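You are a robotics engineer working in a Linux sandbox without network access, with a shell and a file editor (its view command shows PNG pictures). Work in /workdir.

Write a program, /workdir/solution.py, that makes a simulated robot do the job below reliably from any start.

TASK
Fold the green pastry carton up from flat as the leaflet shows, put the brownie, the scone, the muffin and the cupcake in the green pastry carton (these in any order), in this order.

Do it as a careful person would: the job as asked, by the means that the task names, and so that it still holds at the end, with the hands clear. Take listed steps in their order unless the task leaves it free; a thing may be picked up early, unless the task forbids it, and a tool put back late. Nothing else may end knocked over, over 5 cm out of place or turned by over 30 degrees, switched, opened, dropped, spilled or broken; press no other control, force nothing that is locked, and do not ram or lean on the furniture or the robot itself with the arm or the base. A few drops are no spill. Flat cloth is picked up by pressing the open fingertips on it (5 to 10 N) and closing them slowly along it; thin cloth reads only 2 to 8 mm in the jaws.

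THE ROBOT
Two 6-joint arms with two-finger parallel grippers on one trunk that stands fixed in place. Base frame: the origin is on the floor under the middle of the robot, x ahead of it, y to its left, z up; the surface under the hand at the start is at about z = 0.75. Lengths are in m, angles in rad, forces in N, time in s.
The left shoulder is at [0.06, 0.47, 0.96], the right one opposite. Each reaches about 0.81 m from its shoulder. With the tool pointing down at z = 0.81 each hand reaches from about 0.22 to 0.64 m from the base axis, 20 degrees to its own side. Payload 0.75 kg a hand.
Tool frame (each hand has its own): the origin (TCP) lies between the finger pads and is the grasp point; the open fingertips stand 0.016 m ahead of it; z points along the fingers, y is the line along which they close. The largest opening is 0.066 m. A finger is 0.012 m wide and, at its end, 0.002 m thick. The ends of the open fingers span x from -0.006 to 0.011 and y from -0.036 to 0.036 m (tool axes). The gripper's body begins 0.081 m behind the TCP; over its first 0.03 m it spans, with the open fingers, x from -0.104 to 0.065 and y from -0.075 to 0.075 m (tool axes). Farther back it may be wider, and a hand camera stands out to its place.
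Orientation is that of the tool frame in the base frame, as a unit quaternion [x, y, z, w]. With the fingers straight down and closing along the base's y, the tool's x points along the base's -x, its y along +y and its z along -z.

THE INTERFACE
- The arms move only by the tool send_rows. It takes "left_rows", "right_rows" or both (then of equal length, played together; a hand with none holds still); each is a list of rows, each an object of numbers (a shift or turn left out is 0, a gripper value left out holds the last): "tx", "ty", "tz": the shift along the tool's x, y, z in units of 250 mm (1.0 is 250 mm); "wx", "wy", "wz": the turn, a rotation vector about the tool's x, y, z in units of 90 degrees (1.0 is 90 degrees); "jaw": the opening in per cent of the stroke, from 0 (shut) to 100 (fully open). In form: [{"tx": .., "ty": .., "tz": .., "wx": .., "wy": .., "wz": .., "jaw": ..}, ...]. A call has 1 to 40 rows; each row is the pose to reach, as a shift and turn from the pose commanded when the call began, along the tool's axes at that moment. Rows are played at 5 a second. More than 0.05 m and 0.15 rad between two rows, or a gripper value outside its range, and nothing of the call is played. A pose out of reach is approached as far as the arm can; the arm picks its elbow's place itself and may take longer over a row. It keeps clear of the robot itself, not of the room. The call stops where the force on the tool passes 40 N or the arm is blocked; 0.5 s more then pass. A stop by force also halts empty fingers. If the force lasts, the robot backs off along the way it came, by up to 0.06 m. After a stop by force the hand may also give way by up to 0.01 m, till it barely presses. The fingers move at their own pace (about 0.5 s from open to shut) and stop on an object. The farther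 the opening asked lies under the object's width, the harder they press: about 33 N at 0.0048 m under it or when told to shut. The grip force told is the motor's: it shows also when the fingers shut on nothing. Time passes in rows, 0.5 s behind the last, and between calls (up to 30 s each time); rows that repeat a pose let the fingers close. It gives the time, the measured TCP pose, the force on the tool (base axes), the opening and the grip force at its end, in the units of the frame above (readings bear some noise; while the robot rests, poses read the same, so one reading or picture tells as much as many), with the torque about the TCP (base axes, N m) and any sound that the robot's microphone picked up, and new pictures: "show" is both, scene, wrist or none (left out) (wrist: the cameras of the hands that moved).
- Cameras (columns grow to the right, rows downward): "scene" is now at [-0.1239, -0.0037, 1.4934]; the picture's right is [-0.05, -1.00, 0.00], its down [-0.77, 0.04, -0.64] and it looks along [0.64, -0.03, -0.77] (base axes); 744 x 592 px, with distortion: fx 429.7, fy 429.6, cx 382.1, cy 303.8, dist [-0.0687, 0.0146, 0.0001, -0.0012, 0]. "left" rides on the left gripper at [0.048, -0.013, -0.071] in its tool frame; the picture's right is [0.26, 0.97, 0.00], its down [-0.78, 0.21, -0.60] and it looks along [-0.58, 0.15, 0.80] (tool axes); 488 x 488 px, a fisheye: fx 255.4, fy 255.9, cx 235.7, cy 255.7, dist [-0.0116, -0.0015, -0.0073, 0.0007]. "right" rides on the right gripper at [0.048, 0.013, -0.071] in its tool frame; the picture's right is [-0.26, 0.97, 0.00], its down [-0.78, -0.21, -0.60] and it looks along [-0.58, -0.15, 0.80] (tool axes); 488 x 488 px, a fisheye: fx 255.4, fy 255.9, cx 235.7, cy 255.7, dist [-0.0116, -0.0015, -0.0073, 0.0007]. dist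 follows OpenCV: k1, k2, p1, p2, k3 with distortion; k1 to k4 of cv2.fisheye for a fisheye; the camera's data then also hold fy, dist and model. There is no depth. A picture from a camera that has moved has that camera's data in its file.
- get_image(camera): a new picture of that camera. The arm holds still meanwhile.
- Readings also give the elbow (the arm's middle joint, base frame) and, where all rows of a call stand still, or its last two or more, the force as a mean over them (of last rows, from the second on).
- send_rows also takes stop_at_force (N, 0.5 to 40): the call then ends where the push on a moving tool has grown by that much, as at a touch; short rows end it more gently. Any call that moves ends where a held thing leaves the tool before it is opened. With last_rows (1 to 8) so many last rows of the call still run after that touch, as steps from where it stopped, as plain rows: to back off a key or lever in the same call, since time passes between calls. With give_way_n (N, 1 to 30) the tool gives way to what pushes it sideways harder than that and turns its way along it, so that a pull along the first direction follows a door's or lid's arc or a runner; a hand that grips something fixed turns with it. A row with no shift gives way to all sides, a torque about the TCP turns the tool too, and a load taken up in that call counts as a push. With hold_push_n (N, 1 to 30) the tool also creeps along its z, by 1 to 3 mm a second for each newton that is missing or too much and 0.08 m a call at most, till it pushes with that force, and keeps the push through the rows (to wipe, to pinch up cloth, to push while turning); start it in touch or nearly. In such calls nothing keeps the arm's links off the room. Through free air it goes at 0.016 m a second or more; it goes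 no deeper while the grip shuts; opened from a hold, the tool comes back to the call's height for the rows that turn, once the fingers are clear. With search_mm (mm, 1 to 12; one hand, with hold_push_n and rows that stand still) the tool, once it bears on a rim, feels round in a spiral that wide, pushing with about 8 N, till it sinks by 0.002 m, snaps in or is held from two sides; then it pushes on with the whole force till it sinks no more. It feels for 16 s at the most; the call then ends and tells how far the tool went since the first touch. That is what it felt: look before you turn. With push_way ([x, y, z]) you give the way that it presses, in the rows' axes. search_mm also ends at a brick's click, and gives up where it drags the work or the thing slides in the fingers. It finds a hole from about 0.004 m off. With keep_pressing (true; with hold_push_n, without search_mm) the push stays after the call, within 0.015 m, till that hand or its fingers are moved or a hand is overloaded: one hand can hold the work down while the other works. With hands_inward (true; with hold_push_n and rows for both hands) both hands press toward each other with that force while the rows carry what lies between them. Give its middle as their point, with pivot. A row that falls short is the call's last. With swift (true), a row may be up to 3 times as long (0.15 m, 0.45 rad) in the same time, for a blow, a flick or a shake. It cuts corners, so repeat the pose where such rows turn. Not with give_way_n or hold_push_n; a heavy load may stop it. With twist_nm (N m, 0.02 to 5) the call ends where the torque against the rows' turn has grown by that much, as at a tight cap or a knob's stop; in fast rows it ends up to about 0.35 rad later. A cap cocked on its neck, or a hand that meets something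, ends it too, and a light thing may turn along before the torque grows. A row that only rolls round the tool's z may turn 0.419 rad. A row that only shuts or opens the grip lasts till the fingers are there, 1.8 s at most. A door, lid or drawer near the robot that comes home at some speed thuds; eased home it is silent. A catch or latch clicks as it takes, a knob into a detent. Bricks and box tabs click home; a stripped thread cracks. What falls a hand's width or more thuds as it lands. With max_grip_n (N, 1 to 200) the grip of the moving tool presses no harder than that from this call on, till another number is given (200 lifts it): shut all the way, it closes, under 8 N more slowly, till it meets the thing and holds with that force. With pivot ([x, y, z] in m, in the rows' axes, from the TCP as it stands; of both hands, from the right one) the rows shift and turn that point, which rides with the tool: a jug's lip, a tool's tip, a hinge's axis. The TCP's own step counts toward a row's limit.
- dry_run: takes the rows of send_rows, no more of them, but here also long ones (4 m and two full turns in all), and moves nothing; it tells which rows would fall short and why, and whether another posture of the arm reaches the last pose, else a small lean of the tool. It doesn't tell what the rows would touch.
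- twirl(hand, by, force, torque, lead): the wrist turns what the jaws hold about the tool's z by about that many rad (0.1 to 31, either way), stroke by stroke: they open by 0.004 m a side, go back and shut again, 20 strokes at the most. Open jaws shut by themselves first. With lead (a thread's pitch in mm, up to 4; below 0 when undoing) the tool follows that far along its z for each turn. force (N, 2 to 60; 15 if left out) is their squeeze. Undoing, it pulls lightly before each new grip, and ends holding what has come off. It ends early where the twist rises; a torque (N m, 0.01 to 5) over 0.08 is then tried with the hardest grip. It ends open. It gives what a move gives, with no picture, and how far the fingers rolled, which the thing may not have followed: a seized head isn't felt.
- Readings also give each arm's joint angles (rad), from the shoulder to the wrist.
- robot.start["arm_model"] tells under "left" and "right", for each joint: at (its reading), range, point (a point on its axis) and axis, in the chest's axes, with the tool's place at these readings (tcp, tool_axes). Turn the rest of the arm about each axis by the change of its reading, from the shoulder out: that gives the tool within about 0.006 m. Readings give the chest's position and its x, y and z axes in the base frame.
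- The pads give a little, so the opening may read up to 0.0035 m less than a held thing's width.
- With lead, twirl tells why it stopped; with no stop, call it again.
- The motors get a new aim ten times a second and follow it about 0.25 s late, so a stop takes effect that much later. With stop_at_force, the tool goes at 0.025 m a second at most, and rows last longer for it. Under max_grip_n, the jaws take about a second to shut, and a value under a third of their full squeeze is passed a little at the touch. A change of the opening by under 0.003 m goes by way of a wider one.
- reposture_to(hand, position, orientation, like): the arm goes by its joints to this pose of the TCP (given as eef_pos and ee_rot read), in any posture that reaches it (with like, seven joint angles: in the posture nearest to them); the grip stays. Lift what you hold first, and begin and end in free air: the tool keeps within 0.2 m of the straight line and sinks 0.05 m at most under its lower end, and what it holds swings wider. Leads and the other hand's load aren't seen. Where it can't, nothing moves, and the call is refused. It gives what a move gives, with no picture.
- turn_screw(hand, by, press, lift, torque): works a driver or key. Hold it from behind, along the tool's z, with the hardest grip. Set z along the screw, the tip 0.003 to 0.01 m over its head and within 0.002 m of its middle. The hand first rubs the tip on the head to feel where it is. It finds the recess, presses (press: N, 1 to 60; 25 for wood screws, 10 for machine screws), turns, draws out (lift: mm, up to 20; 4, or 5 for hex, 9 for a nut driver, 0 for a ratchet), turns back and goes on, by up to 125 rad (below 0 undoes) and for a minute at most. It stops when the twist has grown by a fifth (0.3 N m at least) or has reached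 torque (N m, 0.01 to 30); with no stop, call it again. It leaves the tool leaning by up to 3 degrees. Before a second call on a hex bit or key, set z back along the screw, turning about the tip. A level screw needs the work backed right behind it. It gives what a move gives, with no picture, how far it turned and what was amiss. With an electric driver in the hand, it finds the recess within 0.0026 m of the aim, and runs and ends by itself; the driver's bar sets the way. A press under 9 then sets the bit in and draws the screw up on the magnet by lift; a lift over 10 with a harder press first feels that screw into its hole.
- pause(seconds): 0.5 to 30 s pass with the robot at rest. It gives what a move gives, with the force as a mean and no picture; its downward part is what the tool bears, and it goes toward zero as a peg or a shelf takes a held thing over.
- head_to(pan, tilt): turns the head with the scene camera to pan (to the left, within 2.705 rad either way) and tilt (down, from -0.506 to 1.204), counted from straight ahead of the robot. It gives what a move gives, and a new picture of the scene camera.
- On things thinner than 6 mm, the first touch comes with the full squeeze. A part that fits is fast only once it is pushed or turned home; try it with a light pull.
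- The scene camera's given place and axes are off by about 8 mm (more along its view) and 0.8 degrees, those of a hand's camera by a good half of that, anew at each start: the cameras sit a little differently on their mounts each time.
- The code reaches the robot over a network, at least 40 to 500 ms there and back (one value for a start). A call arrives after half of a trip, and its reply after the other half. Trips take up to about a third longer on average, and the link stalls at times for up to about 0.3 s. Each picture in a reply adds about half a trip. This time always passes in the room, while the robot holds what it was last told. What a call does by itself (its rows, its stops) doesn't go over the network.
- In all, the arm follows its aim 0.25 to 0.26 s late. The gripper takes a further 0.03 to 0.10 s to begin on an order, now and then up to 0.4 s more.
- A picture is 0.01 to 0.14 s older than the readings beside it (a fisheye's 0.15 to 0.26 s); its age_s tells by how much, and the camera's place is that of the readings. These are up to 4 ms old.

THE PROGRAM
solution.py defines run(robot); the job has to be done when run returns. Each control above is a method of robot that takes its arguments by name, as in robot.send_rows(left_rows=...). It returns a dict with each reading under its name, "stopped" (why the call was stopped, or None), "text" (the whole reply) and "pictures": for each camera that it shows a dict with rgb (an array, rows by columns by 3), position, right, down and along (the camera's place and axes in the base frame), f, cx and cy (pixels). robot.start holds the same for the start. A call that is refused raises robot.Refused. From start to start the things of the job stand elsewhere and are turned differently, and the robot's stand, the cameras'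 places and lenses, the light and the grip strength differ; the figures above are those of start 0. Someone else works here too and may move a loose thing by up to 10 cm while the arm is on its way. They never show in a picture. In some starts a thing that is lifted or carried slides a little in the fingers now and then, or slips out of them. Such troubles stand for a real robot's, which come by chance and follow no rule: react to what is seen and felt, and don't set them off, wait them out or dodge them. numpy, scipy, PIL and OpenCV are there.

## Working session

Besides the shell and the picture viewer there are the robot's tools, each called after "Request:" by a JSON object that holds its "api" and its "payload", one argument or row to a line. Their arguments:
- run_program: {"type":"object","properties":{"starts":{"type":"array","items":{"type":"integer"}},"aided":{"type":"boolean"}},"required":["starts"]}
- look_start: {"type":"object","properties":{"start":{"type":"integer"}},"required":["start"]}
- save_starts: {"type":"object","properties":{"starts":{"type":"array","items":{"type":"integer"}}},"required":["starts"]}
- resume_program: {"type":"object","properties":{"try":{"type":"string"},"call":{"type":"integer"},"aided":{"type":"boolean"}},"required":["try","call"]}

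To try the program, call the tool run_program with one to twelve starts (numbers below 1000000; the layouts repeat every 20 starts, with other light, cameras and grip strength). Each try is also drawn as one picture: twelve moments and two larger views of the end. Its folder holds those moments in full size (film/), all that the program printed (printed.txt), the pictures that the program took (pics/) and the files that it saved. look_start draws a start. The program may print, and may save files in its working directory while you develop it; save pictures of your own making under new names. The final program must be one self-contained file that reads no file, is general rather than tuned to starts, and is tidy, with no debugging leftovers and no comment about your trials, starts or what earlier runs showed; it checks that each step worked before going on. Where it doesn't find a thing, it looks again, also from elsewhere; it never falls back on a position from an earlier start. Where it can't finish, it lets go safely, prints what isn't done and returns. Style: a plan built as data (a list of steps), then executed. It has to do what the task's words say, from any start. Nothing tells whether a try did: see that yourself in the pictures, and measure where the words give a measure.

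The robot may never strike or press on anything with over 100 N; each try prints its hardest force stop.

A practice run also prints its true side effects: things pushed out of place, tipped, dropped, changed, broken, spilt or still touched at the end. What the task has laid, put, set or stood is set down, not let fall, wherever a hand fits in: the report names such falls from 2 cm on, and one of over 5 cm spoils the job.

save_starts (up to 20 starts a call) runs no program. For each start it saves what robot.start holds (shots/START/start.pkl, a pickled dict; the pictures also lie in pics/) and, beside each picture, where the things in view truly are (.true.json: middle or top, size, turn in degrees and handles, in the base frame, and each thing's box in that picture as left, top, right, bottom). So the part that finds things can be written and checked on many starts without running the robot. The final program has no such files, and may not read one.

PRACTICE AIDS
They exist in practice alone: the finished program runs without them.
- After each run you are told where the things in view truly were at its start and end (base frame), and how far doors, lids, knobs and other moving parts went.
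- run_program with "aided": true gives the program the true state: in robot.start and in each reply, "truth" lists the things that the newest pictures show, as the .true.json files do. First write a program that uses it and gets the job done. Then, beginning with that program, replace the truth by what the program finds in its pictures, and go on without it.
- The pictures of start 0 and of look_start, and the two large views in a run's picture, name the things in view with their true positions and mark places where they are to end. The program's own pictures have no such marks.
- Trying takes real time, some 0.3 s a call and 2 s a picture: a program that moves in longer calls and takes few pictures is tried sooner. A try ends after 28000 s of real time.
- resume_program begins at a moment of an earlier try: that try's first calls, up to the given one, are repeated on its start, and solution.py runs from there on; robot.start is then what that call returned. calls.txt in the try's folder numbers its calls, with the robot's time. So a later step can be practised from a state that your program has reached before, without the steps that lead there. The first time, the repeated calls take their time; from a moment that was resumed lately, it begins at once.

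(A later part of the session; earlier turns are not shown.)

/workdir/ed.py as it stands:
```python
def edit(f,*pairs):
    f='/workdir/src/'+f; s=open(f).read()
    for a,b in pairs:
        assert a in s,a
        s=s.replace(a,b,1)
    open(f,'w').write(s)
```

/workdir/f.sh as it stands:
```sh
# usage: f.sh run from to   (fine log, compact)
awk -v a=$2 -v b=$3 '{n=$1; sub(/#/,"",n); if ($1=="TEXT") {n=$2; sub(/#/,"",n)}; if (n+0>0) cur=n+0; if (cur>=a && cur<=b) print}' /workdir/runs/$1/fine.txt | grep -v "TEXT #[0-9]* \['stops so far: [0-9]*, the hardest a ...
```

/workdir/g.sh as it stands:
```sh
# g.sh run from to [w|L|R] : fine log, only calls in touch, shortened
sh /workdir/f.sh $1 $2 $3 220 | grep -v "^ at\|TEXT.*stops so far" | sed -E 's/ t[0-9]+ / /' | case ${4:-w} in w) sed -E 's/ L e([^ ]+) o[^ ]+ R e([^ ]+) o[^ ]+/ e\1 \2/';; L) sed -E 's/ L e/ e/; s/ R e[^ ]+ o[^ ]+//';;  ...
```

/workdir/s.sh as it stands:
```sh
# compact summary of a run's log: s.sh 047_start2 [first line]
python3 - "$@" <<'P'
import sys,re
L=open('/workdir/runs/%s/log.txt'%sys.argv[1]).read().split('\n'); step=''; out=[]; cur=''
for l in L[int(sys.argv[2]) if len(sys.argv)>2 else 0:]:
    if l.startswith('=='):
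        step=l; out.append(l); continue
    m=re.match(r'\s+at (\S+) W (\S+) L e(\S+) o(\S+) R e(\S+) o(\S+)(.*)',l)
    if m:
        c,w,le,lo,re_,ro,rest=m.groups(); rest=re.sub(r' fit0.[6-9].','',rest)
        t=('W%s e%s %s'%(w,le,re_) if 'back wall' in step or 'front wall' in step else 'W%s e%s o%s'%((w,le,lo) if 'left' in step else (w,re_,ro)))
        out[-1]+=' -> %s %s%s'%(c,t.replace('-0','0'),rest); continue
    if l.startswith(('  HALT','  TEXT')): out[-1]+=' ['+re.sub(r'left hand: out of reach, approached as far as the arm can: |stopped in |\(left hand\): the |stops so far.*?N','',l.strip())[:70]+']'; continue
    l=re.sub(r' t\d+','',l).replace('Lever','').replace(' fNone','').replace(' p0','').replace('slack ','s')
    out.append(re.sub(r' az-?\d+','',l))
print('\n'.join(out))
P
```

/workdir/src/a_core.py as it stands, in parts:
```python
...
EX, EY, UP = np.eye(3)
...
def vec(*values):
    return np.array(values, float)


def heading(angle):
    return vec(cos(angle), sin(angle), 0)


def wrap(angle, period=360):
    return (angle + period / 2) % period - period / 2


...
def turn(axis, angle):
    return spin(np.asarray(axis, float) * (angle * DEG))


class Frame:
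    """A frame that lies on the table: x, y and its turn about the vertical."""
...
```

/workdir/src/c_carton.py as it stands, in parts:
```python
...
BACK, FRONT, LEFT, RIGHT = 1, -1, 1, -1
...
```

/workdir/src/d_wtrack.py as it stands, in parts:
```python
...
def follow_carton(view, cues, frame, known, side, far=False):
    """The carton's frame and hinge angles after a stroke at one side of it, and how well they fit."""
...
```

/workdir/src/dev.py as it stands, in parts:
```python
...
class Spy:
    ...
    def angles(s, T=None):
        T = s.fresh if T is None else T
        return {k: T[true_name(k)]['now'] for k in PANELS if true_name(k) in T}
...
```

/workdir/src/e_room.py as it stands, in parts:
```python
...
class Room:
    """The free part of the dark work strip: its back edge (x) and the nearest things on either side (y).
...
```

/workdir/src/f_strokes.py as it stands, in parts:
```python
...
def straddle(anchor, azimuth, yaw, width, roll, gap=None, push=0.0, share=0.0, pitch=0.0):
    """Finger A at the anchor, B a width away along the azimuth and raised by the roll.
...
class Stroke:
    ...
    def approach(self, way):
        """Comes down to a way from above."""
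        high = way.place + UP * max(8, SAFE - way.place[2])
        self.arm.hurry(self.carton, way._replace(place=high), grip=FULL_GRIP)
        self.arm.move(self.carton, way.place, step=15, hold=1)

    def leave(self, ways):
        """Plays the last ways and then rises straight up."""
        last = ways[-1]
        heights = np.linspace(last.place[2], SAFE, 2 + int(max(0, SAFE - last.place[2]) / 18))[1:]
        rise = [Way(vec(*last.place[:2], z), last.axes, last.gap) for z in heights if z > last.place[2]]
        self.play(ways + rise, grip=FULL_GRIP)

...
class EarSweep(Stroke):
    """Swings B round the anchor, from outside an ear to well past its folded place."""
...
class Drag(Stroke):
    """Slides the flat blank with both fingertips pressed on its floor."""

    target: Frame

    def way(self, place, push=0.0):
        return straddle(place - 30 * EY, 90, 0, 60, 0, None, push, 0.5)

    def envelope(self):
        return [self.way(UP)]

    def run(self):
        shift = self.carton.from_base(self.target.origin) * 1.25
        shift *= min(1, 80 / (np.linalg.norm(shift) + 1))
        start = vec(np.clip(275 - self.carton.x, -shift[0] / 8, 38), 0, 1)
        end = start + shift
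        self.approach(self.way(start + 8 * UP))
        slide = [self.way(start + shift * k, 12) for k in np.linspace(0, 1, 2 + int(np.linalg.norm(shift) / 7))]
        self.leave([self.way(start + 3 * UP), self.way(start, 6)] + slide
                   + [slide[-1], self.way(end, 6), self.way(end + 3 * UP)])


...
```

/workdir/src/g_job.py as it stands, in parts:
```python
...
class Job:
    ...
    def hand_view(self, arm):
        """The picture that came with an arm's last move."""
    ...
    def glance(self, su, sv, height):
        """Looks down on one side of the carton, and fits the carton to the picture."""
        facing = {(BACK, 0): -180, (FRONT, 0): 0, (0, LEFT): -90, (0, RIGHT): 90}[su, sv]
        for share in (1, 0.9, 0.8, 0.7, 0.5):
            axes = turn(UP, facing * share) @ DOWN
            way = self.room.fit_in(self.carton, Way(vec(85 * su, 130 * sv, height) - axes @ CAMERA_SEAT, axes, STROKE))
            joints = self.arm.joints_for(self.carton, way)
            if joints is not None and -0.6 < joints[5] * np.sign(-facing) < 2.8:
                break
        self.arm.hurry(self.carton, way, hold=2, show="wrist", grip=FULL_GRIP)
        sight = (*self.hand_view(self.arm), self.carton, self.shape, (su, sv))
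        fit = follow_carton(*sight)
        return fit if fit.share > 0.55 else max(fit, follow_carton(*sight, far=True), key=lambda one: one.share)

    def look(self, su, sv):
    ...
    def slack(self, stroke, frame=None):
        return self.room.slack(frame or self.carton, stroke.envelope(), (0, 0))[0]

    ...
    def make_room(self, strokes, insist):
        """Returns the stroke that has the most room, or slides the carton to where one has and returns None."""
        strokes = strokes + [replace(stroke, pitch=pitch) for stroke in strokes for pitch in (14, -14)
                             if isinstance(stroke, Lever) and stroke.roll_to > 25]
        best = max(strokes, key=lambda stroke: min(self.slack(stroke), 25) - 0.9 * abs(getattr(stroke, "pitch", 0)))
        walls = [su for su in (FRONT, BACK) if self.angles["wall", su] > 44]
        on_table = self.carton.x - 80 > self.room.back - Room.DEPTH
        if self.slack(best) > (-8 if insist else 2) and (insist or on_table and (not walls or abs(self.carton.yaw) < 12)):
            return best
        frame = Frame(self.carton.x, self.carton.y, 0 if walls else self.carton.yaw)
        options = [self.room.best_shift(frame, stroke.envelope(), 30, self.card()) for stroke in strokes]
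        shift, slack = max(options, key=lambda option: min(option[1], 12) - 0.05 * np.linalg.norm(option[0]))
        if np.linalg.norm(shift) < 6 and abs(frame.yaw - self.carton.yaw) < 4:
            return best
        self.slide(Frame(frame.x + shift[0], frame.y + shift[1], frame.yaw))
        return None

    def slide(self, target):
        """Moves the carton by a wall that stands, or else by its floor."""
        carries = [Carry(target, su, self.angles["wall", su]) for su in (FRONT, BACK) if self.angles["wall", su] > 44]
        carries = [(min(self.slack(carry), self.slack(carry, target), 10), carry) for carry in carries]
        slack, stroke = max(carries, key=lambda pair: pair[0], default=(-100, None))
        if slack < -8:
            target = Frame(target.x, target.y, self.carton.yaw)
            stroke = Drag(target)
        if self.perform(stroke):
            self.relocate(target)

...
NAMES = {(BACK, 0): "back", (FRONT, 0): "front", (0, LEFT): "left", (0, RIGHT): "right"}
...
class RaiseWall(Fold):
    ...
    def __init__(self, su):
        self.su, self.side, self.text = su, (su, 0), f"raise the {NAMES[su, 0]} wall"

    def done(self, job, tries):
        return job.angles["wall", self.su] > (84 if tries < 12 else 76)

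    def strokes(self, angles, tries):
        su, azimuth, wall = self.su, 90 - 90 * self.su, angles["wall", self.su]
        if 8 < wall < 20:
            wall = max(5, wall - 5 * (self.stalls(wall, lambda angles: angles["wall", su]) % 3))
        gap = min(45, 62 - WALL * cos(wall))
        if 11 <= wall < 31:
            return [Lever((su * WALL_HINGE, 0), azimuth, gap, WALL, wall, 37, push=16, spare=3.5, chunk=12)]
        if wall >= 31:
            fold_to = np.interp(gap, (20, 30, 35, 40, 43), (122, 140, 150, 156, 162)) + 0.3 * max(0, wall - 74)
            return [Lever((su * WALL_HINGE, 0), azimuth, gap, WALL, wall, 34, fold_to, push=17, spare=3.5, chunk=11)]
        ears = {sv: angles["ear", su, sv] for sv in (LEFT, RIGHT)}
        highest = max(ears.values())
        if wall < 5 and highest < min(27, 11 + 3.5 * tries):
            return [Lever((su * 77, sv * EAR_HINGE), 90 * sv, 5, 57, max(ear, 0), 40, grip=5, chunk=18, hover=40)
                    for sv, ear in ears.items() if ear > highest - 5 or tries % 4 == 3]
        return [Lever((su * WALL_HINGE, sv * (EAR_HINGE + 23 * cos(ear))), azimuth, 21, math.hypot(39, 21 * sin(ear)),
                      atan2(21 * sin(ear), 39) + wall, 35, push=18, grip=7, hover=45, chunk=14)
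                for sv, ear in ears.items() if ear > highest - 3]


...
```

View /workdir/v/a.png

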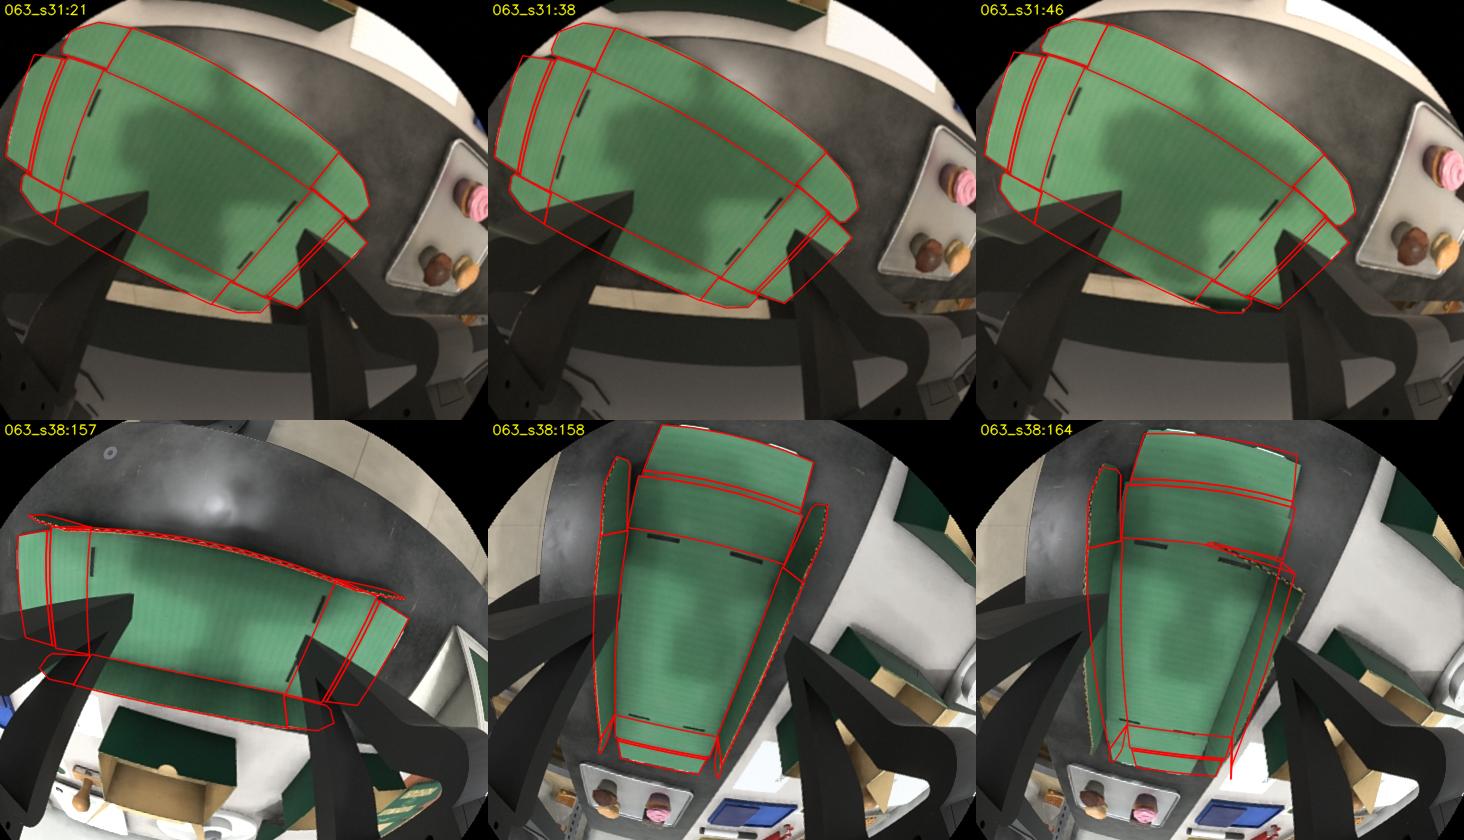

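```bash
cd /workdir; sh g.sh 063_start31 94 108 w | cut -c1-130; grep -h "#10[01] " runs/063_start31/fine.txt | cut -c1-400 | head; sh s.sh 063_start21 | cut -c1-190
```

```text
 #94 n14 [34 5.4 113.2] [54.2 -57.1 113] w65.7 g0 F-6,7,-1 W 1/0 e0/? 20/1 c-5,1,-0
 #94 Drag(302,246,-28 ) slack 71
 #95 n12 [4.9 -29.6 88] [4.8 30.1 88] w59.7 g0 F4,-4,-3 W 1/0 e0/0 20/1 c-2,-1,-0
 #96 n7 [5.2 -28.9 10.5] [4.8 30.8 10.5] w59.7 g0 F1,-1,4 W 1/0 e0/0 20/1 c-2,-1,-0
 #97 n17 [-29.9 -19.7 87.4] [-29.5 40 87.3] w59.7 g0 F-1,1,-5 W 1/0 e0/0 19/1 c-28,7,0
 #98 n14 [35.2 4.3 111.3] [55.5 -58.2 111.4] w65.7 g0 F-5,5,-1 W 1/0 e0/? 19/1 c-1,-2,0
 #98 Drag(310,244,-27 ) slack 61
 #99 n12 [0.2 -30 89.1] [0.5 29.7 89.3] w59.7 g0 F6,-6,-2 W 1/0 e0/0 19/1 c-2,-1,-0
 #100 n7 [-1.9 -30.2 8.5] [-2.4 29.5 8.2] w59.7 g0 F0,-1,3 W 1/0 e0/0 19/1 c-2,-1,-0
 TEXT #101 ['stopped in row 7 (left hand): the force on the tool passed its limit at 40 N (the readings are from after the stop); 
 #101 n13 [-1.9 -28.3 1.7] [-1.4 31.4 1.9] w59.7 g0 F-1,0,3 W 1/0 e0/0 19/1 c-2,-0,-0
 HALT stopped in row 7 (left hand): the force on the tool passed i
 #102 n4 [-1 -27.3 7.9] [-0.1 37.5 8.4] w64.8 g0 F6,-5,-5 W 1/0 e0/0 19/1 c-1,-1,-0
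 #103 n2 [-1.4 -27 23.9] [-0.5 37.8 24.4] w64.8 g0 F-2,1,-5 W 1/0 e0/0 19/1 c-1,-1,-0
 #104 n3 [-2.8 -25.8 88.8] [-2 39 89.4] w64.8 g0 F-2,0,-5 W 1/0 e0/0 19/1 c-1,-1,-0
 #105 n14 [36.6 5.9 113.2] [56.7 -55.7 112.9] w64.8 g0 F-4,5,0 W 1/0 e0/? 19/1 c-1,-1,-0
 #105 Drag(311,243,-27 ) slack 62
 #106 n12 [-0.7 -31.7 88.9] [-0.4 28 89.1] w59.7 g0 F7,-7,-2 W 1/0 e0/0 19/1 c-2,-1,-0
 #107 n7 [-0.6 -28.9 8.2] [-0.7 30.8 8.1] w59.7 g0 F-1,-2,4 W 1/0 e0/0 19/1 c-2,-1,-0
 TEXT #108 ['stopped in row 7 (left hand): the force on the tool passed its limit at 40 N (the readings are from after the stop); 
 #108 n13 [-1.9 -28.3 1.5] [-1.4 31.4 1.7] w59.7 g0 F-2,2,2 W 1/0 e0/0 19/1 c-2,-1,-0
 HALT stopped in row 7 (left hand): the force on the tool passed i
   #100 n7 t261 [ -1.9 -30.2   8.5] [-2.4 29.5  8.2] w59.7 g0 F0,-1,3 W 1/0 L e0/0 o0/0/? R e19/1 o0/1/? c-2,-1,-0
  TEXT #101 ['stopped in row 7 (left hand): the force on the tool passed its limit at 40 N (the readings are from after the stop); the commanded pose is now the measured one']
   #101 n13 t263 [ -1.9 -28.3   1.7] [-1.4 31.4  1.9] w59.7 g0 F-1,0,3 W 1/0 L e0/0 o0/0/? R e19/1 o0/1/? c-2,-0,-0
== find the flat carton #0 t0 real 0
 #13 calibrate left [ 0.  -0.8  0.9  0.5 -0.3  1.6] [ 0.2 -0.2 -3.6] at [402.4 249.9  25.2]
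  shares 76 77 64 74 68 66 77 68 77 72
  cal [ 0.  -0.8  0.9  0.5 -0.3  1.6] [ 0.2 -0.2 -3.6] carton 402.4 249.9 25.2 true 405.2 246.8 25.6 room 544 508 -40 -2
== raise the back wall #13 t34 real 50 -> 403,250,25 W-1/1 e2/0 0/0
 #14 (77,98 gap5 a2 r40 p-14) s29 -> 408,249,28 W6/0 e17/0 -3/-1 W+1=0
 #21 (61,120 gap21 a15 r35) s32 -> 407,249,28 W17/1 e21/0 -1/0
 #29 (61,0 gap22 a17 r37) s21 -> 402,245,29 W32/1 e19/0 0/0
 #37 (61,0 gap26 a32 r34 f133) s30 -> 384,228,32 W49/2 e21/0 0/-1
 #46 Carry(384,228,0 1) s63 -> 374,223,5 W50/0 e21/0 0/0
 #51 (61,0 gap35 a50 r34 f150) s39 -> 364,222,6 W71/-1 e9/0 -1/-2
 #60 (61,0 gap45 a71 r34 f162) s41 -> 356,218,6 W84/-1 e-14/0 -15/-2
 #69 (61,0 gap45 a84 r34 f165) s41 -> 349,217,6 W88/-1 e-23/0 -23/-2
== raise the front wall #77 t208 real 357 -> 349,217,6 W87/-4 e-24/0 -23/2 W-1=0
 #78 Carry(397,217,0 1) s107 -> 395,216,0 W87/-1 e-24/1 -23/2
 #83 (-77,98 gap5 a1 r40) s29 -> 401,220,4 W87/-1 e-23/18 -23/2
 #90 Carry(425,220,0 1) s62 -> 421,216,-0 W87/-1 e-24/17 -23/2
 #95 (-61,120 gap21 a8 r35) s29 -> 422,216,0 W87/22 e-25/17 -23/1
 #103 (-61,0 gap23 a22 r37) s30 -> 424,216,0 W86/34 e-24/19 -23/2
 #111 (-61,0 gap27 a34 r34 f135) s36 -> 430,215,-1 W87/61 e-23/14 -23/0
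 #119 (-61,0 gap41 a61 r34 f159) s27 [HALT row 4 force on the tool passed i] -> 439,213,-2 W87/61 e-23/14 -23/0 O+1=0
 #128 (-61,0 gap41 a61 r34 f159) s19 -> 447,214,-3 W86/77 e-23/-3 -23/-7 O+1=1
 #137 (-61,0 gap45 a77 r34 f163) s7 -> 454,215,-2 W85/83 e-22/-10 -23/-13 O+1=1
 #145 Carry(422,215,0 -1) s102 -> 421,212,-1 W86/83 e-24/-11 -23/-13 O+1=0
 #150 (-61,0 gap45 a83 r34 f165) s32 -> 430,213,-1 W86/85 e-23/-11 -23/-14
== fold in the left back ear #159 t422 real 656 -> 430,213,-1 W85/85 e-24/-12 o4/-4/0
 #160 EarSweep s6 -> 436,209,2 W72/85 e79/-12 o2/-2/0 E+1-1=-13
== fold in the left front ear #166 t446 real 687
 #166 EarSweep s46 -> 434,204,3 W77/75 e79/79 o2/-1/0
== fold in the right back ear #172 t467 real 714 -> 437,204,3 W77/74 e-17/-14 o3/-2/-1
 #173 Carry(405,204,0 -1) s100 -> 406,203,-1 W77/84 e-21/-14 o4/-3/-1 OFF-2,-0
 #178 EarSweep s33 [HALT row 12 held thing left the tool;] -> 409,215,4 W69/84 e73/-14 o3/-2/0 OFF-2,0
== fold in the right front ear #186 t511 real 768
 #186 EarSweep s29 -> 406,218,3 W69/76 e73/80 o2/-1/0 OFF-2,-0
== crease the right inner wall #192 t532 real 793
 #192 (0,-148 gap21 a-2 r36) s43 -> 407,219,3 W69/79 e73/80 o2/-2/1
 #198 (0,-148 gap21 a0 r36) s43 -> 409,225,2 W73/85 e69/80 o2/2/18
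 #205 (0,-148 gap21 a20 r26 f80) s45 [HALT row 3 held thing left the tool;] -> 408,240,3 W73/85 e66/80 o1/1/27
 #215 (0,-148 gap21 a28 r26 f80) s52 -> 405,246,4 W73/85 e66/80 o0/-1/37
 #222 (0,-148 gap27 a37 r18) s56 [HALT row 7 held thing left the tool;] -> 407,272,3 W73/85 e66/79 o2/-1/35
 #232 (0,-148 gap27 a33 r18) s67 -> 408,278,3 W73/84 e73/80 o1/45/40
== raise the right end wall #240 t659 real 977
 #240 (0,-101 gap10 a1 r46) s44 -> 409,280,2 W74/82 e72/79 o27/46/40
 #248 (0,-101 gap21 a27 r42 f118) s45 -> 408,283,2 W69/71 e83/81 o59/41/39
== crease the left inner wall #256 t705 real 1044 -> 406,281,2 W70/68 e78/77 o2/-2/0
 #257 Carry(406,237,0 -1) s76 -> 410,239,0 W70/85 e77/77 o3/-3/-1
 #262 (0,148 gap21 a-4 r36) s31 [HALT row 2 force on the tool passed i] -> 418,231,1 W81/85 e79/79 o2/1/20
 #272 (0,148 gap21 a21 r26 f80) s38 [HALT row 3 held thing left the tool;] -> 420,226,1 W84/85 e80/79 o1/1/33 OFF-1,2
 #281 (0,148 gap27 a34 r18) s49 -> 417,219,1 W84/84 e80/77 o3/41/45
== raise the left end wall #289 t791 real 1160
 #289 (0,101 gap10 a3 r46) s37 -> 425,207,5 W84/83 e79/78 o21/48/40
 #297 (0,101 gap19 a21 r42 f118) s29 -> 426,206,5 W72/67 e84/86 o65/21/51
== stand the back wall upright #306 t837 real 1217
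 #306 (61,0 gap22 a72 r6 f91) s19 -> 420,208,5 W87/67 e84/92 84/82 E-1+1=84
== stand the front wall upright #313 t856 real 1238
 #313 (-61,0 gap22 a67 r6 f91) s47 -> 425,208,5 W87/85 e84/92 84/83
 #320 (-61,0 gap22 a85 r6 f99) s55 -> 429,210,6 W87/85 e84/92 85/83
== roll the left end over and lock it #327 t892 real 1280
 #327 RollOver s87 -> 431,209,5 W86/85 e84/84 o88/89/84
 #348 Press s98 [TEXT #351 ['heard: click, click']] -> 430,209,5 W86/85 e84/84 o88/89/84
== roll the right end over and lock it #353 t942 real 1340 -> 432,211,5 W87/85 e85/83 o56/39/38
 #354 RollOver s43 [TEXT #367 ['heard: click, click']] -> 439,211,5 W86/85 e90/90 o88/88/90 OFF-2,-0
== slide the carton up to the platter #369 t975 real 1382
 #371 find_pastries [] carton 439,211,5 cupcake [   5. -303.] true [   6. -303.] foot4 tilt0; muffin [ -87. -309.] true [ -84. -308.] foot4 tilt0; scone [ -83. -398.] true [ -79. -398.] foot
 #372 Carry(354,74,0 -1) s101 -> 357,75,0 W87/89 e91/87 o89/84/89 OFF-4,1
== put the cupcake in the carton #377 t1004 real 1428
 #388 calibrate right [-0.   0.5 -0.5  1.   1.9 -2.4] [-2.6 -1.9 -0.9] at [349.6  78.8   0.8]
 #389 find_close right 6.1 cupcake [ 116. -171.] true [ 114. -167.] foot4 tilt0
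 #394 take  right yaw80 lean30 w33.9 g5.5
 #395 find_carton_past 3.1 w33.9 g6.0
 #400 set_down False yaw31 at [29. 42.]
 #401 find_carton_past 0.5 w33.9 g5.9
 #409 set_down True yaw31 at [29. 42.]
 #409 find_close right 2.5 cupcake [31. 42.] true [31. 43.] foot2 tilt0
  shares 87 77 99 95 98 71 96 93 85 81 44 46
== put the muffin in the carton #409 t1088 real 1560
 #411 find_close left 6.6 muffin [  26. -180.] true [  25. -179.] foot4 tilt0
 #416 take  left yaw-59 lean23 w35.3 g4.9
 #417 find_carton_past 3.4 w35.3 g4.8
 #425 set_down True yaw0 at [-24.  42.]
 #425 find_close left 5.2 muffin [-19.  43.] true [-21.  44.] foot2 tilt0
  shares 92
== put the scone in the carton #425 t1123 real 1601
 #427 find_close right 6.6 scone [  39. -269.] true [  36. -268.] foot4 tilt0
 #432 take  right yaw40 lean16 w37.0 g5.0
 #433 find_carton_past 2.7 w37.0 g4.8
 #441 set_down True yaw-9 at [ 29. -42.]
 #441 find_close right 2.9 scone [ 31. -44.] true [ 32. -44.] foot2 tilt0
  shares 46
== put the brownie in the carton #441 t1158 real 1647
 #442 find_close right 4.5 brownie [ 124. -258.] true [ 125. -256.] foot4 tilt0
 #447 take  right yaw8 lean0 w35.3 g5.6
 #448 find_carton_past 1.8 w35.3 g5.9
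 #456 set_down True yaw1 at [-24. -42.]
 #456 find_close right 2.2 brownie [-22. -43.] true [-23. -43.] foot2 tilt0
  shares 81
== check that all pastries are in the carton #456 t1189 real 1684
 #458 find_pastries [] carton 356,76,1 cupcake [37. 43.] true [31. 43.] foot2 tilt0; muffin [-20.  45.] true [-21.  44.] foot2 tilt0; scone [ 36. -44.] true [ 32. -44.] foot2 tilt0; brownie 
end #458 real 1690
```

```bash
cd /workdir; sh s.sh 063_start27 | cut -c1-170; cat trk_test.py
```

```text
== find the flat carton #0 t0 real 0
 #13 calibrate left [ 0.  -0.1  0.2  3.9  0.9  2.7] [-8.7  1.2 -0.8] at [378.5 266.5  15.8]
  shares 80 74 66 73 57 59 64 63 77 73
  cal [ 0.  -0.1  0.2  3.9  0.9  2.7] [-8.7  1.2 -0.8] carton 378.5 266.5 15.8 true 377.2 256.6 14.7 room 501 540 4 2
== raise the back wall #13 t37 real 104 -> 378,266,16 W-2/0 e2/0 -1/2
 #14 (77,98 gap5 a2 r40 p-14) s50 -> 381,265,17 W0/0 e18/0 -2/2
 #21 (61,120 gap21 a9 r35 p14) s34 -> 380,264,17 W18/0 e18/0 1/2
 #29 Drag(356,264,17 ) s79 -> 359,265,18 W19/0 e17/0 1/3
 #33 (61,0 gap22 a19 r37) s21 -> 357,265,18 W35/1 e17/0 0/2
 #41 (61,0 gap27 a35 r34 f135) s27 -> 349,262,18 W63/0 e12/0 1/3
 #50 Carry(349,262,0 1) s53 -> 345,259,2 W62/0 e11/0 1/4
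 #55 (61,0 gap42 a62 r34 f161) s22 -> 339,259,2 W81/-2 e-3/0 -8/7
 #64 (61,0 gap45 a81 r34 f164) s23 -> 331,257,2 W85/-1 e-2/0 -7/7
== raise the front wall #73 t214 real 364 -> 330,257,2 W84/-7 e-1/2 -7/4 W-1=0
 #74 (-77,-98 gap5 a4 r40) s13 -> 330,257,-0 W84/-2 e0/2 -7/11 OFF2,-3
 #81 (-77,-98 gap5 a11 r40) s8 -> 338,249,-5 W84/3 e0/0 -7/23
 #89 Carry(382,249,0 1) s78 -> 381,247,-0 W84/-1 e1/1 -7/27
 #94 (-61,-119 gap21 a13 r35) s31 -> 382,247,-1 W84/18 e2/2 -7/27
 #102 (-61,0 gap22 a18 r37) s32 [HALT row 2 force on the tool passed i] -> 385,247,-1 W84/35 e3/1 -7/24
 #113 (-61,0 gap28 a35 r34 f136) s42 -> 402,247,-1 W82/61 e3/0 -7/13
 #121 (-61,0 gap41 a61 r34 f158) s13 -> 406,247,-1 W82/82 e4/-14 -7/-10
 #130 (-61,0 gap45 a82 r34 f164) s3 -> 413,247,-1 W83/86 e3/-18 -7/-16
== fold in the left back ear #138 t392 real 609 -> 413,246,-1 W83/85 e-2/-19 o3/-2/-1
 #139 Carry(361,246,0 -1) s85 -> 364,247,-0 W83/86 e-2/-19 o2/-1/0
 #144 EarSweep s30 -> 368,246,0 W70/85 e78/-19 o2/-2/-1
== fold in the left front ear #150 t431 real 657
 #150 EarSweep s25 -> 367,242,0 W71/76 e78/78 o1/-1/0
== fold in the right back ear #156 t454 real 685 -> 367,243,0 W68/75 e-8/-16 o4/-3/-2
 #157 EarSweep s26 -> 369,248,0 W66/75 e80/-15 o4/-3/-1
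== fold in the right front ear #163 t481 real 717
 #163 EarSweep s27 -> 368,253,-0 W66/76 e79/79 o4/-2/-1
== crease the right inner wall #169 t503 real 744
 #169 (0,-148 gap21 a-4 r36) s47 [HALT the edge slips from the finger] -> 370,266,0 W71/77 e78/79 o3/-2/0
 #179 (0,-148 gap21 a0 r36) s51 [HALT row 3 held thing left the tool;] -> 373,284,1 W74/85 e69/79 o2/5/6
 #188 (0,-148 gap21 a10 r36) s52 [HALT row 3 held thing left the tool;] -> 373,288,2 W73/85 e69/79 o0/1/39
 #198 (0,-148 gap27 a41 r18) s58 -> 372,291,1 W73/85 e72/77 o3/49/45
== raise the right end wall #207 t609 real 890
 #207 (0,-101 gap10 a3 r46) s37 -> 370,303,1 W72/82 e79/79 o26/45/39
 #215 (0,-101 gap21 a26 r42 f118) s39 -> 370,305,1 W66/68 e92/79 o64/35/42
== crease the left inner wall #223 t658 real 963 -> 370,306,1 W71/70 e77/77 o0/0/0 W+1=67
 #224 Carry(370,270,0 -1) s54 -> 373,271,0 W71/87 e77/77 o0/0/0
 #229 (0,148 gap21 a0 r36) s31 [HALT row 3 held thing left the tool;] -> 382,265,2 W73/86 e79/78 o0/0/1
 #238 (0,148 gap21 a0 r36) s36 [HALT row 20 held thing left the tool;] -> 383,263,2 W73/87 e79/78 o1/0/1
 #245 (0,148 gap21 a1 r36) s38 -> 382,254,1 W80/86 e79/78 o0/3/23
 #252 (0,148 gap21 a26 r26 f80) s48 [HALT row 3 held thing left the tool;] -> 383,246,2 W83/86 e79/78 o0/-6/35
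 #261 (0,148 gap21 a29 r26 f80) s56 [HALT row 3 held thing left the tool;] -> 385,243,2 W84/87 e79/78 o0/-2/35
 #269 (0,148 gap21 a32 r26 f80) s60 -> 386,239,1 W84/86 e79/78 o0/-3/44
 #276 (0,148 gap27 a41 r18) s61 -> 387,234,1 W84/86 e79/78 o2/45/45
== raise the left end wall #284 t832 real 1202
 #284 (0,101 gap10 a2 r46) s23 -> 388,234,2 W84/85 e79/78 o26/49/41
 #292 (0,101 gap21 a26 r42 f118) s21 -> 392,225,4 W70/68 e89/90 o58/44/41 fit0.57 E-1+1=80
== stand the back wall upright #300 t881 real 1256
 #300 (61,0 gap22 a70 r6 f91) s9 -> 390,226,4 W84/69 e89/91 91/81 E-1+1=80
 #307 (61,0 gap22 a84 r6 f99) s15 -> 388,225,4 W84/69 e89/89 91/81 E-1+1=80
== stand the front wall upright #314 t917 real 1295
 #314 (-61,0 gap22 a69 r6 f91) s60 -> 392,227,4 W84/86 e89/89 91/81
== roll the left end over and lock it #321 t936 real 1317
 #321 RollOver s75 [TEXT #334 ['heard: click, click']] -> 393,224,3 W84/86 e84/84 o88/89/84
== roll the right end over and lock it #336 t967 real 1354 -> 394,224,3 W85/86 e91/81 o61/39/37
 #337 RollOver s76 [TEXT #348 ['heard: click, click']] -> 397,229,3 W85/85 e84/84 o89/88/82
== slide the carton up to the platter #350 t1001 real 1401
 #352 find_pastries [] carton 397,229,3 cupcake [  28. -299.] true [  33. -292.] foot4 tilt0; muffin [ -66. -277.] true [ -55. -272.] foot4 tilt0; scone [ -86. -365.] tru
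 #353 Carry(311,118,0 1) s21 -> 316,118,1 W89/86 e84/84 o89/90/84
== put the cupcake in the carton #358 t1030 real 1450
 #359 find_close left 8.8 cupcake [ 131. -181.] true [ 130. -180.] foot4 tilt0
 #364 take  left yaw-49 lean23 w35.3 g4.0
 #365 find_carton_past 2.0 w34.0 g5.3
 #373 set_down True yaw-19 at [ 29. -42.]
 #373 find_close left 1.8 cupcake [ 31. -41.] true [ 29. -44.] foot2 tilt0
  shares 49
== put the muffin in the carton #373 t1068 real 1516
 #374 find_close left 12.0 muffin [  40. -164.] true [  41. -164.] foot4 tilt0
 #379 take  left yaw-49 lean8 w36.5 g5.4
 #380 find_carton_past 2.3 w36.5 g5.1
 #388 set_down True yaw0 at [29. 42.]
 #388 find_close left 5.6 muffin [34. 44.] true [35. 46.] foot2 tilt0
  shares 55
== put the scone in the carton #388 t1102 real 1557
 #389 find_close left 13.7 scone [  27. -256.] true [  26. -254.] foot4 tilt0
 #394 take  left yaw-70 lean23 w36.5 g5.7
 #395 find_carton_past 2.2 w36.5 g4.6
 #403 set_down True yaw-180 at [-24.  42.]
 #403 find_close left 2.9 scone [-26.  44.] true [-26.  45.] foot2 tilt0
  shares 30
== put the brownie in the carton #403 t1139 real 1602
 #414 calibrate right [ 0.   0.6 -0.5  3.2  0.9 -2.7] [ 5.9 -2.6  0.3] at [296.5 117.4   0.9]
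 #415 find_close right 11.9 brownie [ 115. -271.] true [ 114. -268.] foot4 tilt0
 #420 take  right yaw80 lean8 w36.1 g5.2
 #421 find_carton_past 2.0 w36.1 g4.8
 #429 set_down True yaw1 at [-24. -42.]
 #429 find_close right 2.5 brownie [-22. -44.] true [-23. -43.] foot2 tilt0
  shares 77 83 98 79 98 68 83 94 72 86 95
== check that all pastries are in the carton #429 t1212 real 1694
 #431 find_pastries [] carton 317,118,1 cupcake [ 33. -45.] true [ 29. -44.] foot2 tilt0; muffin [40. 43.] true [35. 46.] foot2 tilt0; scone [-22.  45.] true [-26.  45.] 
end #431 real 1700

import sys
exec(open('/workdir/trk_data.py').read())
from multiprocessing import Pool
cv2.setNumThreads(1)
def one(path):
    c=load(path); t=time.time(); near=c.s['room'][3] if len(c.s['room'])>3 else {'s0':9,'s2':-12}.get(c.name[4:].split(':')[0],-6); cues=Cues(c.picture,'left').hide_front(c.view,186+near)
    known=np.array([c.before_angles[k] for k in PANELS])
    if c.side[1]:
        for k in PANELS:
            if k[0]=='ear': known[HINGE[k]]=min(known[HINGE[k]],88)
            if k[0] in('top','inner') and k[1]!=c.side[1] and 60<crease_of(c.before_angles,k[1])<120: known[HINGE[k]]=crease_of(c.before_angles,k[1])/2
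            if c.stroke=='RollOver' and k[0]!='wall' and k[-1]==c.side[1]: known[HINGE[k]]=90
    f,a,_,fit=follow_carton(c.view,cues,c.before,known,c.side)
    if fit<0.5: f,a,_,fit=max((f,a,0,fit),follow_carton(c.view,cues,c.before,known,c.side,True),key=lambda r:r[3])
    return path,(f.x,f.y,f.yaw),a,fit,time.time()-t
if __name__=='__main__':
    paths=sorted(p for pat in sys.argv[1].split(',') for p in glob.glob('/workdir/runs/%s/look_*.pkl'%pat))[int(sys.argv[3]) if len(sys.argv)>3 else 0::int(sys.argv[2]) if len(sys.argv)>2 else 1]
    if sys.argv[1]=='bad': paths=pickle.load(open('/tmp/bad0.pkl','rb'))
    with Pool(2) as p: R=p.map(one,paths,1)
    pickle.dump(R,open('/tmp/trk.pkl','wb'))
    exec(open('/workdir/trk_rep.py').read())
```

```bash
cd /workdir; python3 - <<'E'
from ed import edit
edit('f_strokes.py',
('''    """Slides the flat blank with both fingertips pressed on its floor."""

    target: Frame

    def way(self, place, push=0.0):
        return straddle(place - 30 * EY, 90, 0, 60, 0, None, push, 0.5)
''','''    """Slides and turns the flat blank with both fingertips pressed on its floor."""

    target: Frame

    def way(self, place, yaw=0.0, push=0.0):
        return straddle(place - 30 * heading(90 + yaw), 90 + yaw, yaw, 60, 0, None, push, 0.5)
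'''),
('''        start = vec(np.clip(275 - self.carton.x, -shift[0] / 8, 38), 0, 1)
        end = start + shift
        self.approach(self.way(start + 8 * UP))
        slide = [self.way(start + shift * k, 12) for k in np.linspace(0, 1, 2 + int(np.linalg.norm(shift) / 7))]
        self.leave([self.way(start + 3 * UP), self.way(start, 6)] + slide
                   + [slide[-1], self.way(end, 6), self.way(end + 3 * UP)])
''','''        yaw = 1.15 * wrap(self.target.yaw - self.carton.yaw)
        start = vec(np.clip(275 - self.carton.x, -shift[0] / 8, 38), 0, 1)
        end = turn(UP, yaw) @ start + shift
        self.approach(self.way(start + 8 * UP))
        slide = [self.way(start + (end - start) * k, yaw * k, 12)
                 for k in np.linspace(0, 1, 2 + int(max(np.linalg.norm(shift) / 7, abs(yaw) / 3)))]
        self.leave([self.way(start + 3 * UP), self.way(start, 0, 6)] + slide
                   + [slide[-1], self.way(end, yaw, 6), self.way(end + 3 * UP, yaw)])
'''))
edit('g_job.py',
('''        walls = [su for su in (FRONT, BACK) if self.angles["wall", su] > 44]
        on_table = self.carton.x - 80 > self.room.back - Room.DEPTH
        if self.slack(best) > (-8 if insist else 2) and (insist or on_table and (not walls or abs(self.carton.yaw) < 12)):
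            return best
        frame = Frame(self.carton.x, self.carton.y, 0 if walls else self.carton.yaw)
''','''        square = self.carton.x - 80 > self.room.back - Room.DEPTH and abs(self.carton.yaw) < 12
        if self.slack(best) > (-8 if insist else 2) and (insist or square):
            return best
        frame = Frame(self.carton.x, self.carton.y)
'''),
('''        if slack < -8:
            target = Frame(target.x, target.y, self.carton.yaw)
            stroke = Drag(target)
        if self.perform(stroke):
''','''        if self.perform(stroke if slack >= -8 else Drag(target)):
'''),
('''        fit = follow_carton(*sight)
        return fit if fit.share > 0.55 else max(fit, follow_carton(*sight, far=True), key=lambda one: one.share)
''','''        fits = [follow_carton(view, cues, self.carton, self.shape, (su, sv))]
        for shape, far in ((fits[0].angles, False), (self.shape, True)):
            if fits[-1].share < 0.55:
                fits.append(follow_carton(view, cues, self.carton, shape, (su, sv), far))
        return max(fits, key=lambda fit: fit.share)
'''),
('''        sight = (*self.hand_view(self.arm), self.carton, self.shape, (su, sv))
''','''        view, cues = self.hand_view(self.arm)
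'''),
('''        self.su, self.side, self.text = su, (su, 0), f"raise the {NAMES[su, 0]} wall"

    def done(self, job, tries):
        return job.angles["wall", self.su] > (84 if tries < 12 else 76)

    def strokes(self, angles, tries):
        su, azimuth, wall = self.su, 90 - 90 * self.su, angles["wall", self.su]
''','''        self.su, self.side, self.text = su, (su, 0), f"raise the {NAMES[su, 0]} wall"
        self.lifted = False

    def done(self, job, tries):
        return job.angles["wall", self.su] > (84 if tries < 12 else 76)

    def perform(self, job, stroke):
        self.lifted |= stroke.azimuth % 180 == 0
        job.perform(stroke)

    def strokes(self, angles, tries):
        su, azimuth, wall = self.su, 90 - 90 * self.su, angles["wall", self.su]
        if wall < 20 and not self.lifted:
            wall = 0
'''),
('''    def strokes(self, angles, tries):
        return [EarSweep(self.su, self.sv)]
''','''    def strokes(self, angles, tries):
        return [EarSweep(self.su, self.sv)]

    def perform(self, job, stroke):
        job.perform(stroke)
        job.angles = {**job.angles, ("ear", self.su, self.sv): 78, ("wall", self.su): 74}
'''))
E
cat src/dev.py | sed -n 1,155p
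```

```text
# ---- development aids
import builtins, pickle, time, traceback, os
np.set_printoptions(suppress=True, linewidth=200, precision=1)
LOG = open('log.txt', 'w'); FINE = open('fine.txt', 'w')
def log(*a): builtins.print(*a, file=LOG, flush=True); fine(*a)
def fine(*a): builtins.print(*a, file=FINE, flush=True)
def things(r): return {x['name'].replace('green pastry ', ''): x for x in (r.get('truth') or [])}
def true_name(key):
    fb = {1: 'back', -1: 'front'}; lr = {1: 'left', -1: 'right'}
    if key[0] == 'wall': return 'carton %s wall' % fb[key[1]]
    if key[0] == 'ear': return 'carton %s %s ear' % (lr[key[2]], fb[key[1]])
    return 'carton %s %s' % (lr[key[1]], {'outer': 'outer wall', 'top': 'wall top', 'inner': 'inner wall'}[key[0]])
def true_frame(T):
    c = T.get('carton')
    if c is None: return None
    P, Q = [vec(0, 0)], [np.array(c['centre'][:2]) * 1e3]; yaws = [wrap(c['yaw'] + 90, 180)]
    for key, p in ((('wall', 1), (61, 0)), (('wall', -1), (-61, 0)), (('outer', 1), (0, 100.8)), (('outer', -1), (0, -100.8))):
        t = T.get(true_name(key))
        if t: P.append(vec(*p)); Q.append(np.array(t['pivot'][:2]) * 1e3); yaws.append(wrap(atan2(t['axis'][1], t['axis'][0]) + 90 * (key[0] == 'wall'), 180))
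    P, Q = np.array(P), np.array(Q)
    f = least_squares(lambda x: np.r_[((P @ turn(UP, x[2])[:2, :2].T + x[:2] - Q) / 0.3).ravel(), (np.array(yaws[:2]) - x[2]) / 0.3], [*Q[0], yaws[0]])
    return Frame(*f.x)
def show_angles(a):
    g = lambda *k: '/'.join('?' if a.get(x) is None else '%.0f' % a[x] for x in k)
    return 'W %s L e%s o%s R e%s o%s' % (g(('wall', 1), ('wall', -1)), *[s for sv in (1, -1) for s in (g(('ear', 1, sv), ('ear', -1, sv)), g(('outer', sv), ('top', sv), ('inner', sv)))])
class Spy:
    """wraps the robot: counts calls, logs"""
    def __init__(s, robot):
        s.robot = robot; s.start = robot.start; s.Refused = robot.Refused; s.calls = 0; s.last = robot.start; s.truth = things(robot.start); s.fresh = s.truth; s.t0 = time.time(); s.job = None; s.map = None
    def angles(s, T=None):
        T = s.fresh if T is None else T
        return {k: T[true_name(k)]['now'] for k in PANELS if true_name(k) in T}
    def frame(s):
        f = true_frame(s.fresh)
        if f is None or s.map is None: return f
        t0, c0 = s.map
        return Frame(*c0.to_base(t0.from_base(f.origin))[:2], f.yaw + c0.yaw - t0.yaw)
    def __getattr__(s, name):
        def call(**k):
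            s.calls += 1
            try: r = getattr(s.robot, name)(**k)
            except s.Refused as e: log('REFUSED', name, str(e)[:300]); raise
            if 'time_s' in r: s.last = r
            s.fresh = things(r); s.truth.update(s.fresh)
            extra = [l for l in r['text'].split('\n') if not (l.startswith(('left_', 'right_', 'time_s', 'chest', 'head', 'truth', 'stops so far')) or 'joints allow' in l)]
            if extra: (log if 'heard' in str(extra) or 'reach' in str(extra) else fine)('  TEXT #%d' % s.calls, [e[:160] for e in extra])
            j = s.job
            side = 'right' if 'right_rows' in k else 'left'
            if j and j.carton and name == 'send_rows':
                arm = j.arms[side]; old = arm.reply; arm.reply = r
                p, R = arm.pose(j.carton); w = arm.width; f = s.frame()
                d = '' if f is None else 'c%.0f,%.0f,%.0f' % (*j.carton.from_base(f.origin)[:2], f.yaw - j.carton.yaw)
                fine('   #%d n%d t%.0f' % (s.calls, len(k[side + '_rows']), r['time_s']), p - R[:, 1] * w / 2, p + R[:, 1] * w / 2, 'w%.1f g%.0f F%s' % (w, r[side + '_gripper_force'], ','.join('%.0f' % x for x in arm.force)), show_angles(s.angles()), d)
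                arm.reply = old
            return r
        return call
def brief(stroke):
    if isinstance(stroke, Lever): return 'Lever(%.0f,%.0f az%.0f gap%.0f a%.0f r%.0f f%s p%.0f)' % (*stroke.hinge, stroke.azimuth, stroke.gap, stroke.angle, stroke.roll_to, stroke.fold_to and round(stroke.fold_to), stroke.pitch)
    if hasattr(stroke, 'target'): return '%s(%.0f,%.0f,%.0f %s)' % (type(stroke).__name__, stroke.target.x, stroke.target.y, stroke.target.yaw, getattr(stroke, 'su', ''))
    return type(stroke).__name__
_perform = Job.perform
def perform(job, stroke):
    log(' #%d t%.0f' % (job.robot.calls, job.robot.last['time_s']), brief(stroke), 'slack %.0f' % job.slack(stroke))
    job.last_stroke = brief(stroke)
    return _perform(job, stroke)
_init = Halt.__init__
def halt_init(self, *a): _init(self, *a); log('  HALT', str(a[0])[:60])
Halt.__init__ = halt_init
Job.perform = perform
def save_state(job, tag, **more):
    spy = job.robot
    state = dict(calls=spy.calls, carton=(job.carton.x, job.carton.y, job.carton.yaw), angles=dict(job.angles), room=(job.room.back, job.room.left, job.room.right, job.room.near), head=job.head, head_shift=job.head_shift, pastries={n: (p.frame and (p.frame.x, p.frame.y, p.frame.yaw), p.foot) for n, p in job.pastries.items()},
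                 arms={k: {n: getattr(a, n) for n in ('offsets', 'tip', 'mount', 'bias', 'drift', 'aim', 'jaw', 'command', 'shift', 'calibrated')} for k, a in job.arms.items()},
                 map=spy.map and [(f.x, f.y, f.yaw) for f in spy.map], truth=spy.fresh, known=dict(spy.truth), stroke=getattr(job, 'last_stroke', None), **more)
    pickle.dump(state, open('%s_%04d.pkl' % (tag, spy.calls), 'wb'))
_glance = Job.glance
def glance(job, su, sv, height):
    spy = job.robot; before = dict(carton=(job.carton.x, job.carton.y, job.carton.yaw), angles=dict(job.angles))
    fit = _glance(job, su, sv, height)
    f, true, seen = spy.frame(), spy.angles(), dict(zip(PANELS, fit.angles))
    note = 'fit%.2f' % fit.share
    if f is not None:
        d = fit.carton.from_base(f.origin)
        if np.abs(d).max() > 2: note += ' OFF%.0f,%.0f' % (d[0], d[1])
    for k, a in true.items():
        if k[0] in ('wall', 'outer') and abs(a - seen[k]) > 4 or k[0] == 'ear' and abs(a - seen[k]) > 8 and a < 85: note += ' %s%s=%.0f' % (k[0][0].upper(), ''.join('%+d' % i for i in k[1:]), a)
        if k[0] == 'inner' and ('top', k[1]) in true and abs(crease_of(true, k[1]) - crease_of(seen, k[1])) > 11: note += ' C%+d=%.0f' % (k[1], crease_of(true, k[1]))
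    log('    at %.0f,%.0f,%.0f' % (fit.carton.x, fit.carton.y, fit.carton.yaw), show_angles(seen), note)
    old = job.carton, job.angles; job.carton, job.angles = fit.carton, seen
    save_state(job, 'look', picture=job.arm.reply['pictures']['left'], joints=job.arm.joints, side=(su, sv), before=before, **(dict(true_carton=(f.x, f.y, f.yaw), true_angles={**seen, **true}) if f else {}))
    job.carton, job.angles = old
    return fit
Job.glance = glance
def true_rel(job, name):
    T = job.robot.truth; f = true_frame(T)
    if f is None or name not in T: return ''
    t = T[name]; return 'true%s %s foot%.0f tilt%s' % ('' if name in job.robot.fresh else '?', f.from_base(np.array(t['centre']) * 1e3)[:2].round(), t['foot_top_z'][0] * 1e3 - TABLE, t.get('tilt'))
def spied(owner, name, note, tag=None):
    inner = getattr(owner, name) if owner else globals()[name]
    def outer(*a, **k):
        try: r = inner(*a, **k)
        except Halt: r = 'HALT'; raise
        finally:
            job = JOBS[0]
            try:
                log(' #%d t%.0f' % (job.robot.calls, job.robot.last['time_s']), name, note(job, locals().get('r'), *a))
                if tag and len(a) > 1 and isinstance(a[1], Arm): save_state(job, tag, picture=a[1].reply['pictures'][a[1].side], joints=a[1].joints, hand=a[1].side, name=getattr(a[2], 'name', None), width=a[1].width)
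                elif tag: save_state(job, tag)
            except Exception: log(traceback.format_exc())
        return r
    setattr(owner, name, outer) if owner else globals().update({name: outer})
JOBS = []
def rel(job, p): return '%s %s %s' % (p.name, p.frame and job.carton.from_base(p.frame.origin)[:2].round(), true_rel(job, p.name))
def one_dec(r): return round(r, 1) if isinstance(r, float) else r
spied(Job, 'find_close', lambda j, r, _, arm, p: '%s %s %s' % (arm.side, one_dec(r), rel(j, p)), 'close')
spied(Job, 'find_carton_past', lambda j, r, _, arm, p: '%s w%.1f g%.1f' % (one_dec(r), arm.width, arm.squeeze), 'past')
spied(Job, 'find_pastries', lambda j, r, _: '%s carton %.0f,%.0f,%.0f ' % (r, j.carton.x, j.carton.y, j.carton.yaw) + '; '.join(rel(j, p) for p in j.pastries.values()), 'scene')
spied(Job, 'calibrate', lambda j, r, _, arm, *a: '%s %s %s at %s' % (arm.side, arm.offsets / DEG, arm.mount[:3], r and vec(r.x, r.y, r.yaw)))
spied(None, 'take', lambda j, r, arm, p, yaw, lean, lift: '%s %s yaw%.0f lean%d w%.1f g%.1f' % (r or '', arm.side, yaw, lean, arm.width, arm.squeeze))
spied(None, 'set_down', lambda j, r, arm, p, yaw, lean: '%s yaw%.0f at %s' % (r, yaw, j.carton.from_base(p.frame.origin)[:2]))
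for name_ in ('sight_blank', 'sight_finished'):
    def wrap_(inner):
        def outer(*a):
            fit = inner(*a); fine('   sight %.2f' % fit.share); SHARES.append(round(fit.share * 100)); return fit
        return outer
    globals()[name_] = wrap_(globals()[name_])
SHARES = []
def dev_run(robot, steps, job=None):
    spy = job.robot if job else Spy(robot)
    job = spy.job = job or Job(spy); JOBS.append(job)
    for step in steps:
        log('==', step.text, '#%d t%.0f real %.0f' % (spy.calls, spy.last['time_s'], time.time() - spy.t0))
        try: step.carry_out(job)
        except (Unfinished, Halt) as e: log('FAILED', repr(e)); break
        except Exception: log(traceback.format_exc()); break
        if SHARES: log('  shares', *SHARES); SHARES.clear()
        if isinstance(step, Survey):
            f = true_frame(spy.fresh)
            if f: spy.map = (f, job.carton)
            log('  cal', job.arm.offsets / DEG, job.arm.mount[:3], 'carton %.1f %.1f %.1f' % (job.carton.x, job.carton.y, job.carton.yaw), f and 'true %.1f %.1f %.1f' % (f.x, f.y, f.yaw), 'room %.0f %.0f %.0f %.0f' % (job.room.back, job.room.left, job.room.right, job.room.near))
    log('end #%d t%.0f real %.0f' % (spy.calls, spy.last['time_s'], time.time() - spy.t0))
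def resumed(robot):
    import base64
    s = pickle.loads(base64.b64decode(STATE)); spy = Spy(robot); spy.calls = s['calls']; job = spy.job = Job(spy)
    spy.truth.update(s['known']); spy.fresh = s['truth']
    spy.map = s['map'] and tuple(Frame(*f) for f in s['map'])
    job.carton, job.angles, job.room, job.viewed = Frame(*s['carton']), s['angles'], Room(*s['room']), s.get('side')
    job.head, job.head_shift, job.arm.calibrated = s.get('head', (0.0, 0.7)), s.get('head_shift', vec(12, 23, 0, 0, 0, 0)), True
    for n, (f, foot) in s.get('pastries', {}).items(): job.pastries[n].frame, job.pastries[n].foot = f and Frame(*f), foot
    for k, a in s['arms'].items():
        for n, v in a.items(): setattr(job.arms[k], n, v)
    return job
def go_on(robot, steps): dev_run(robot, steps, resumed(robot))
```

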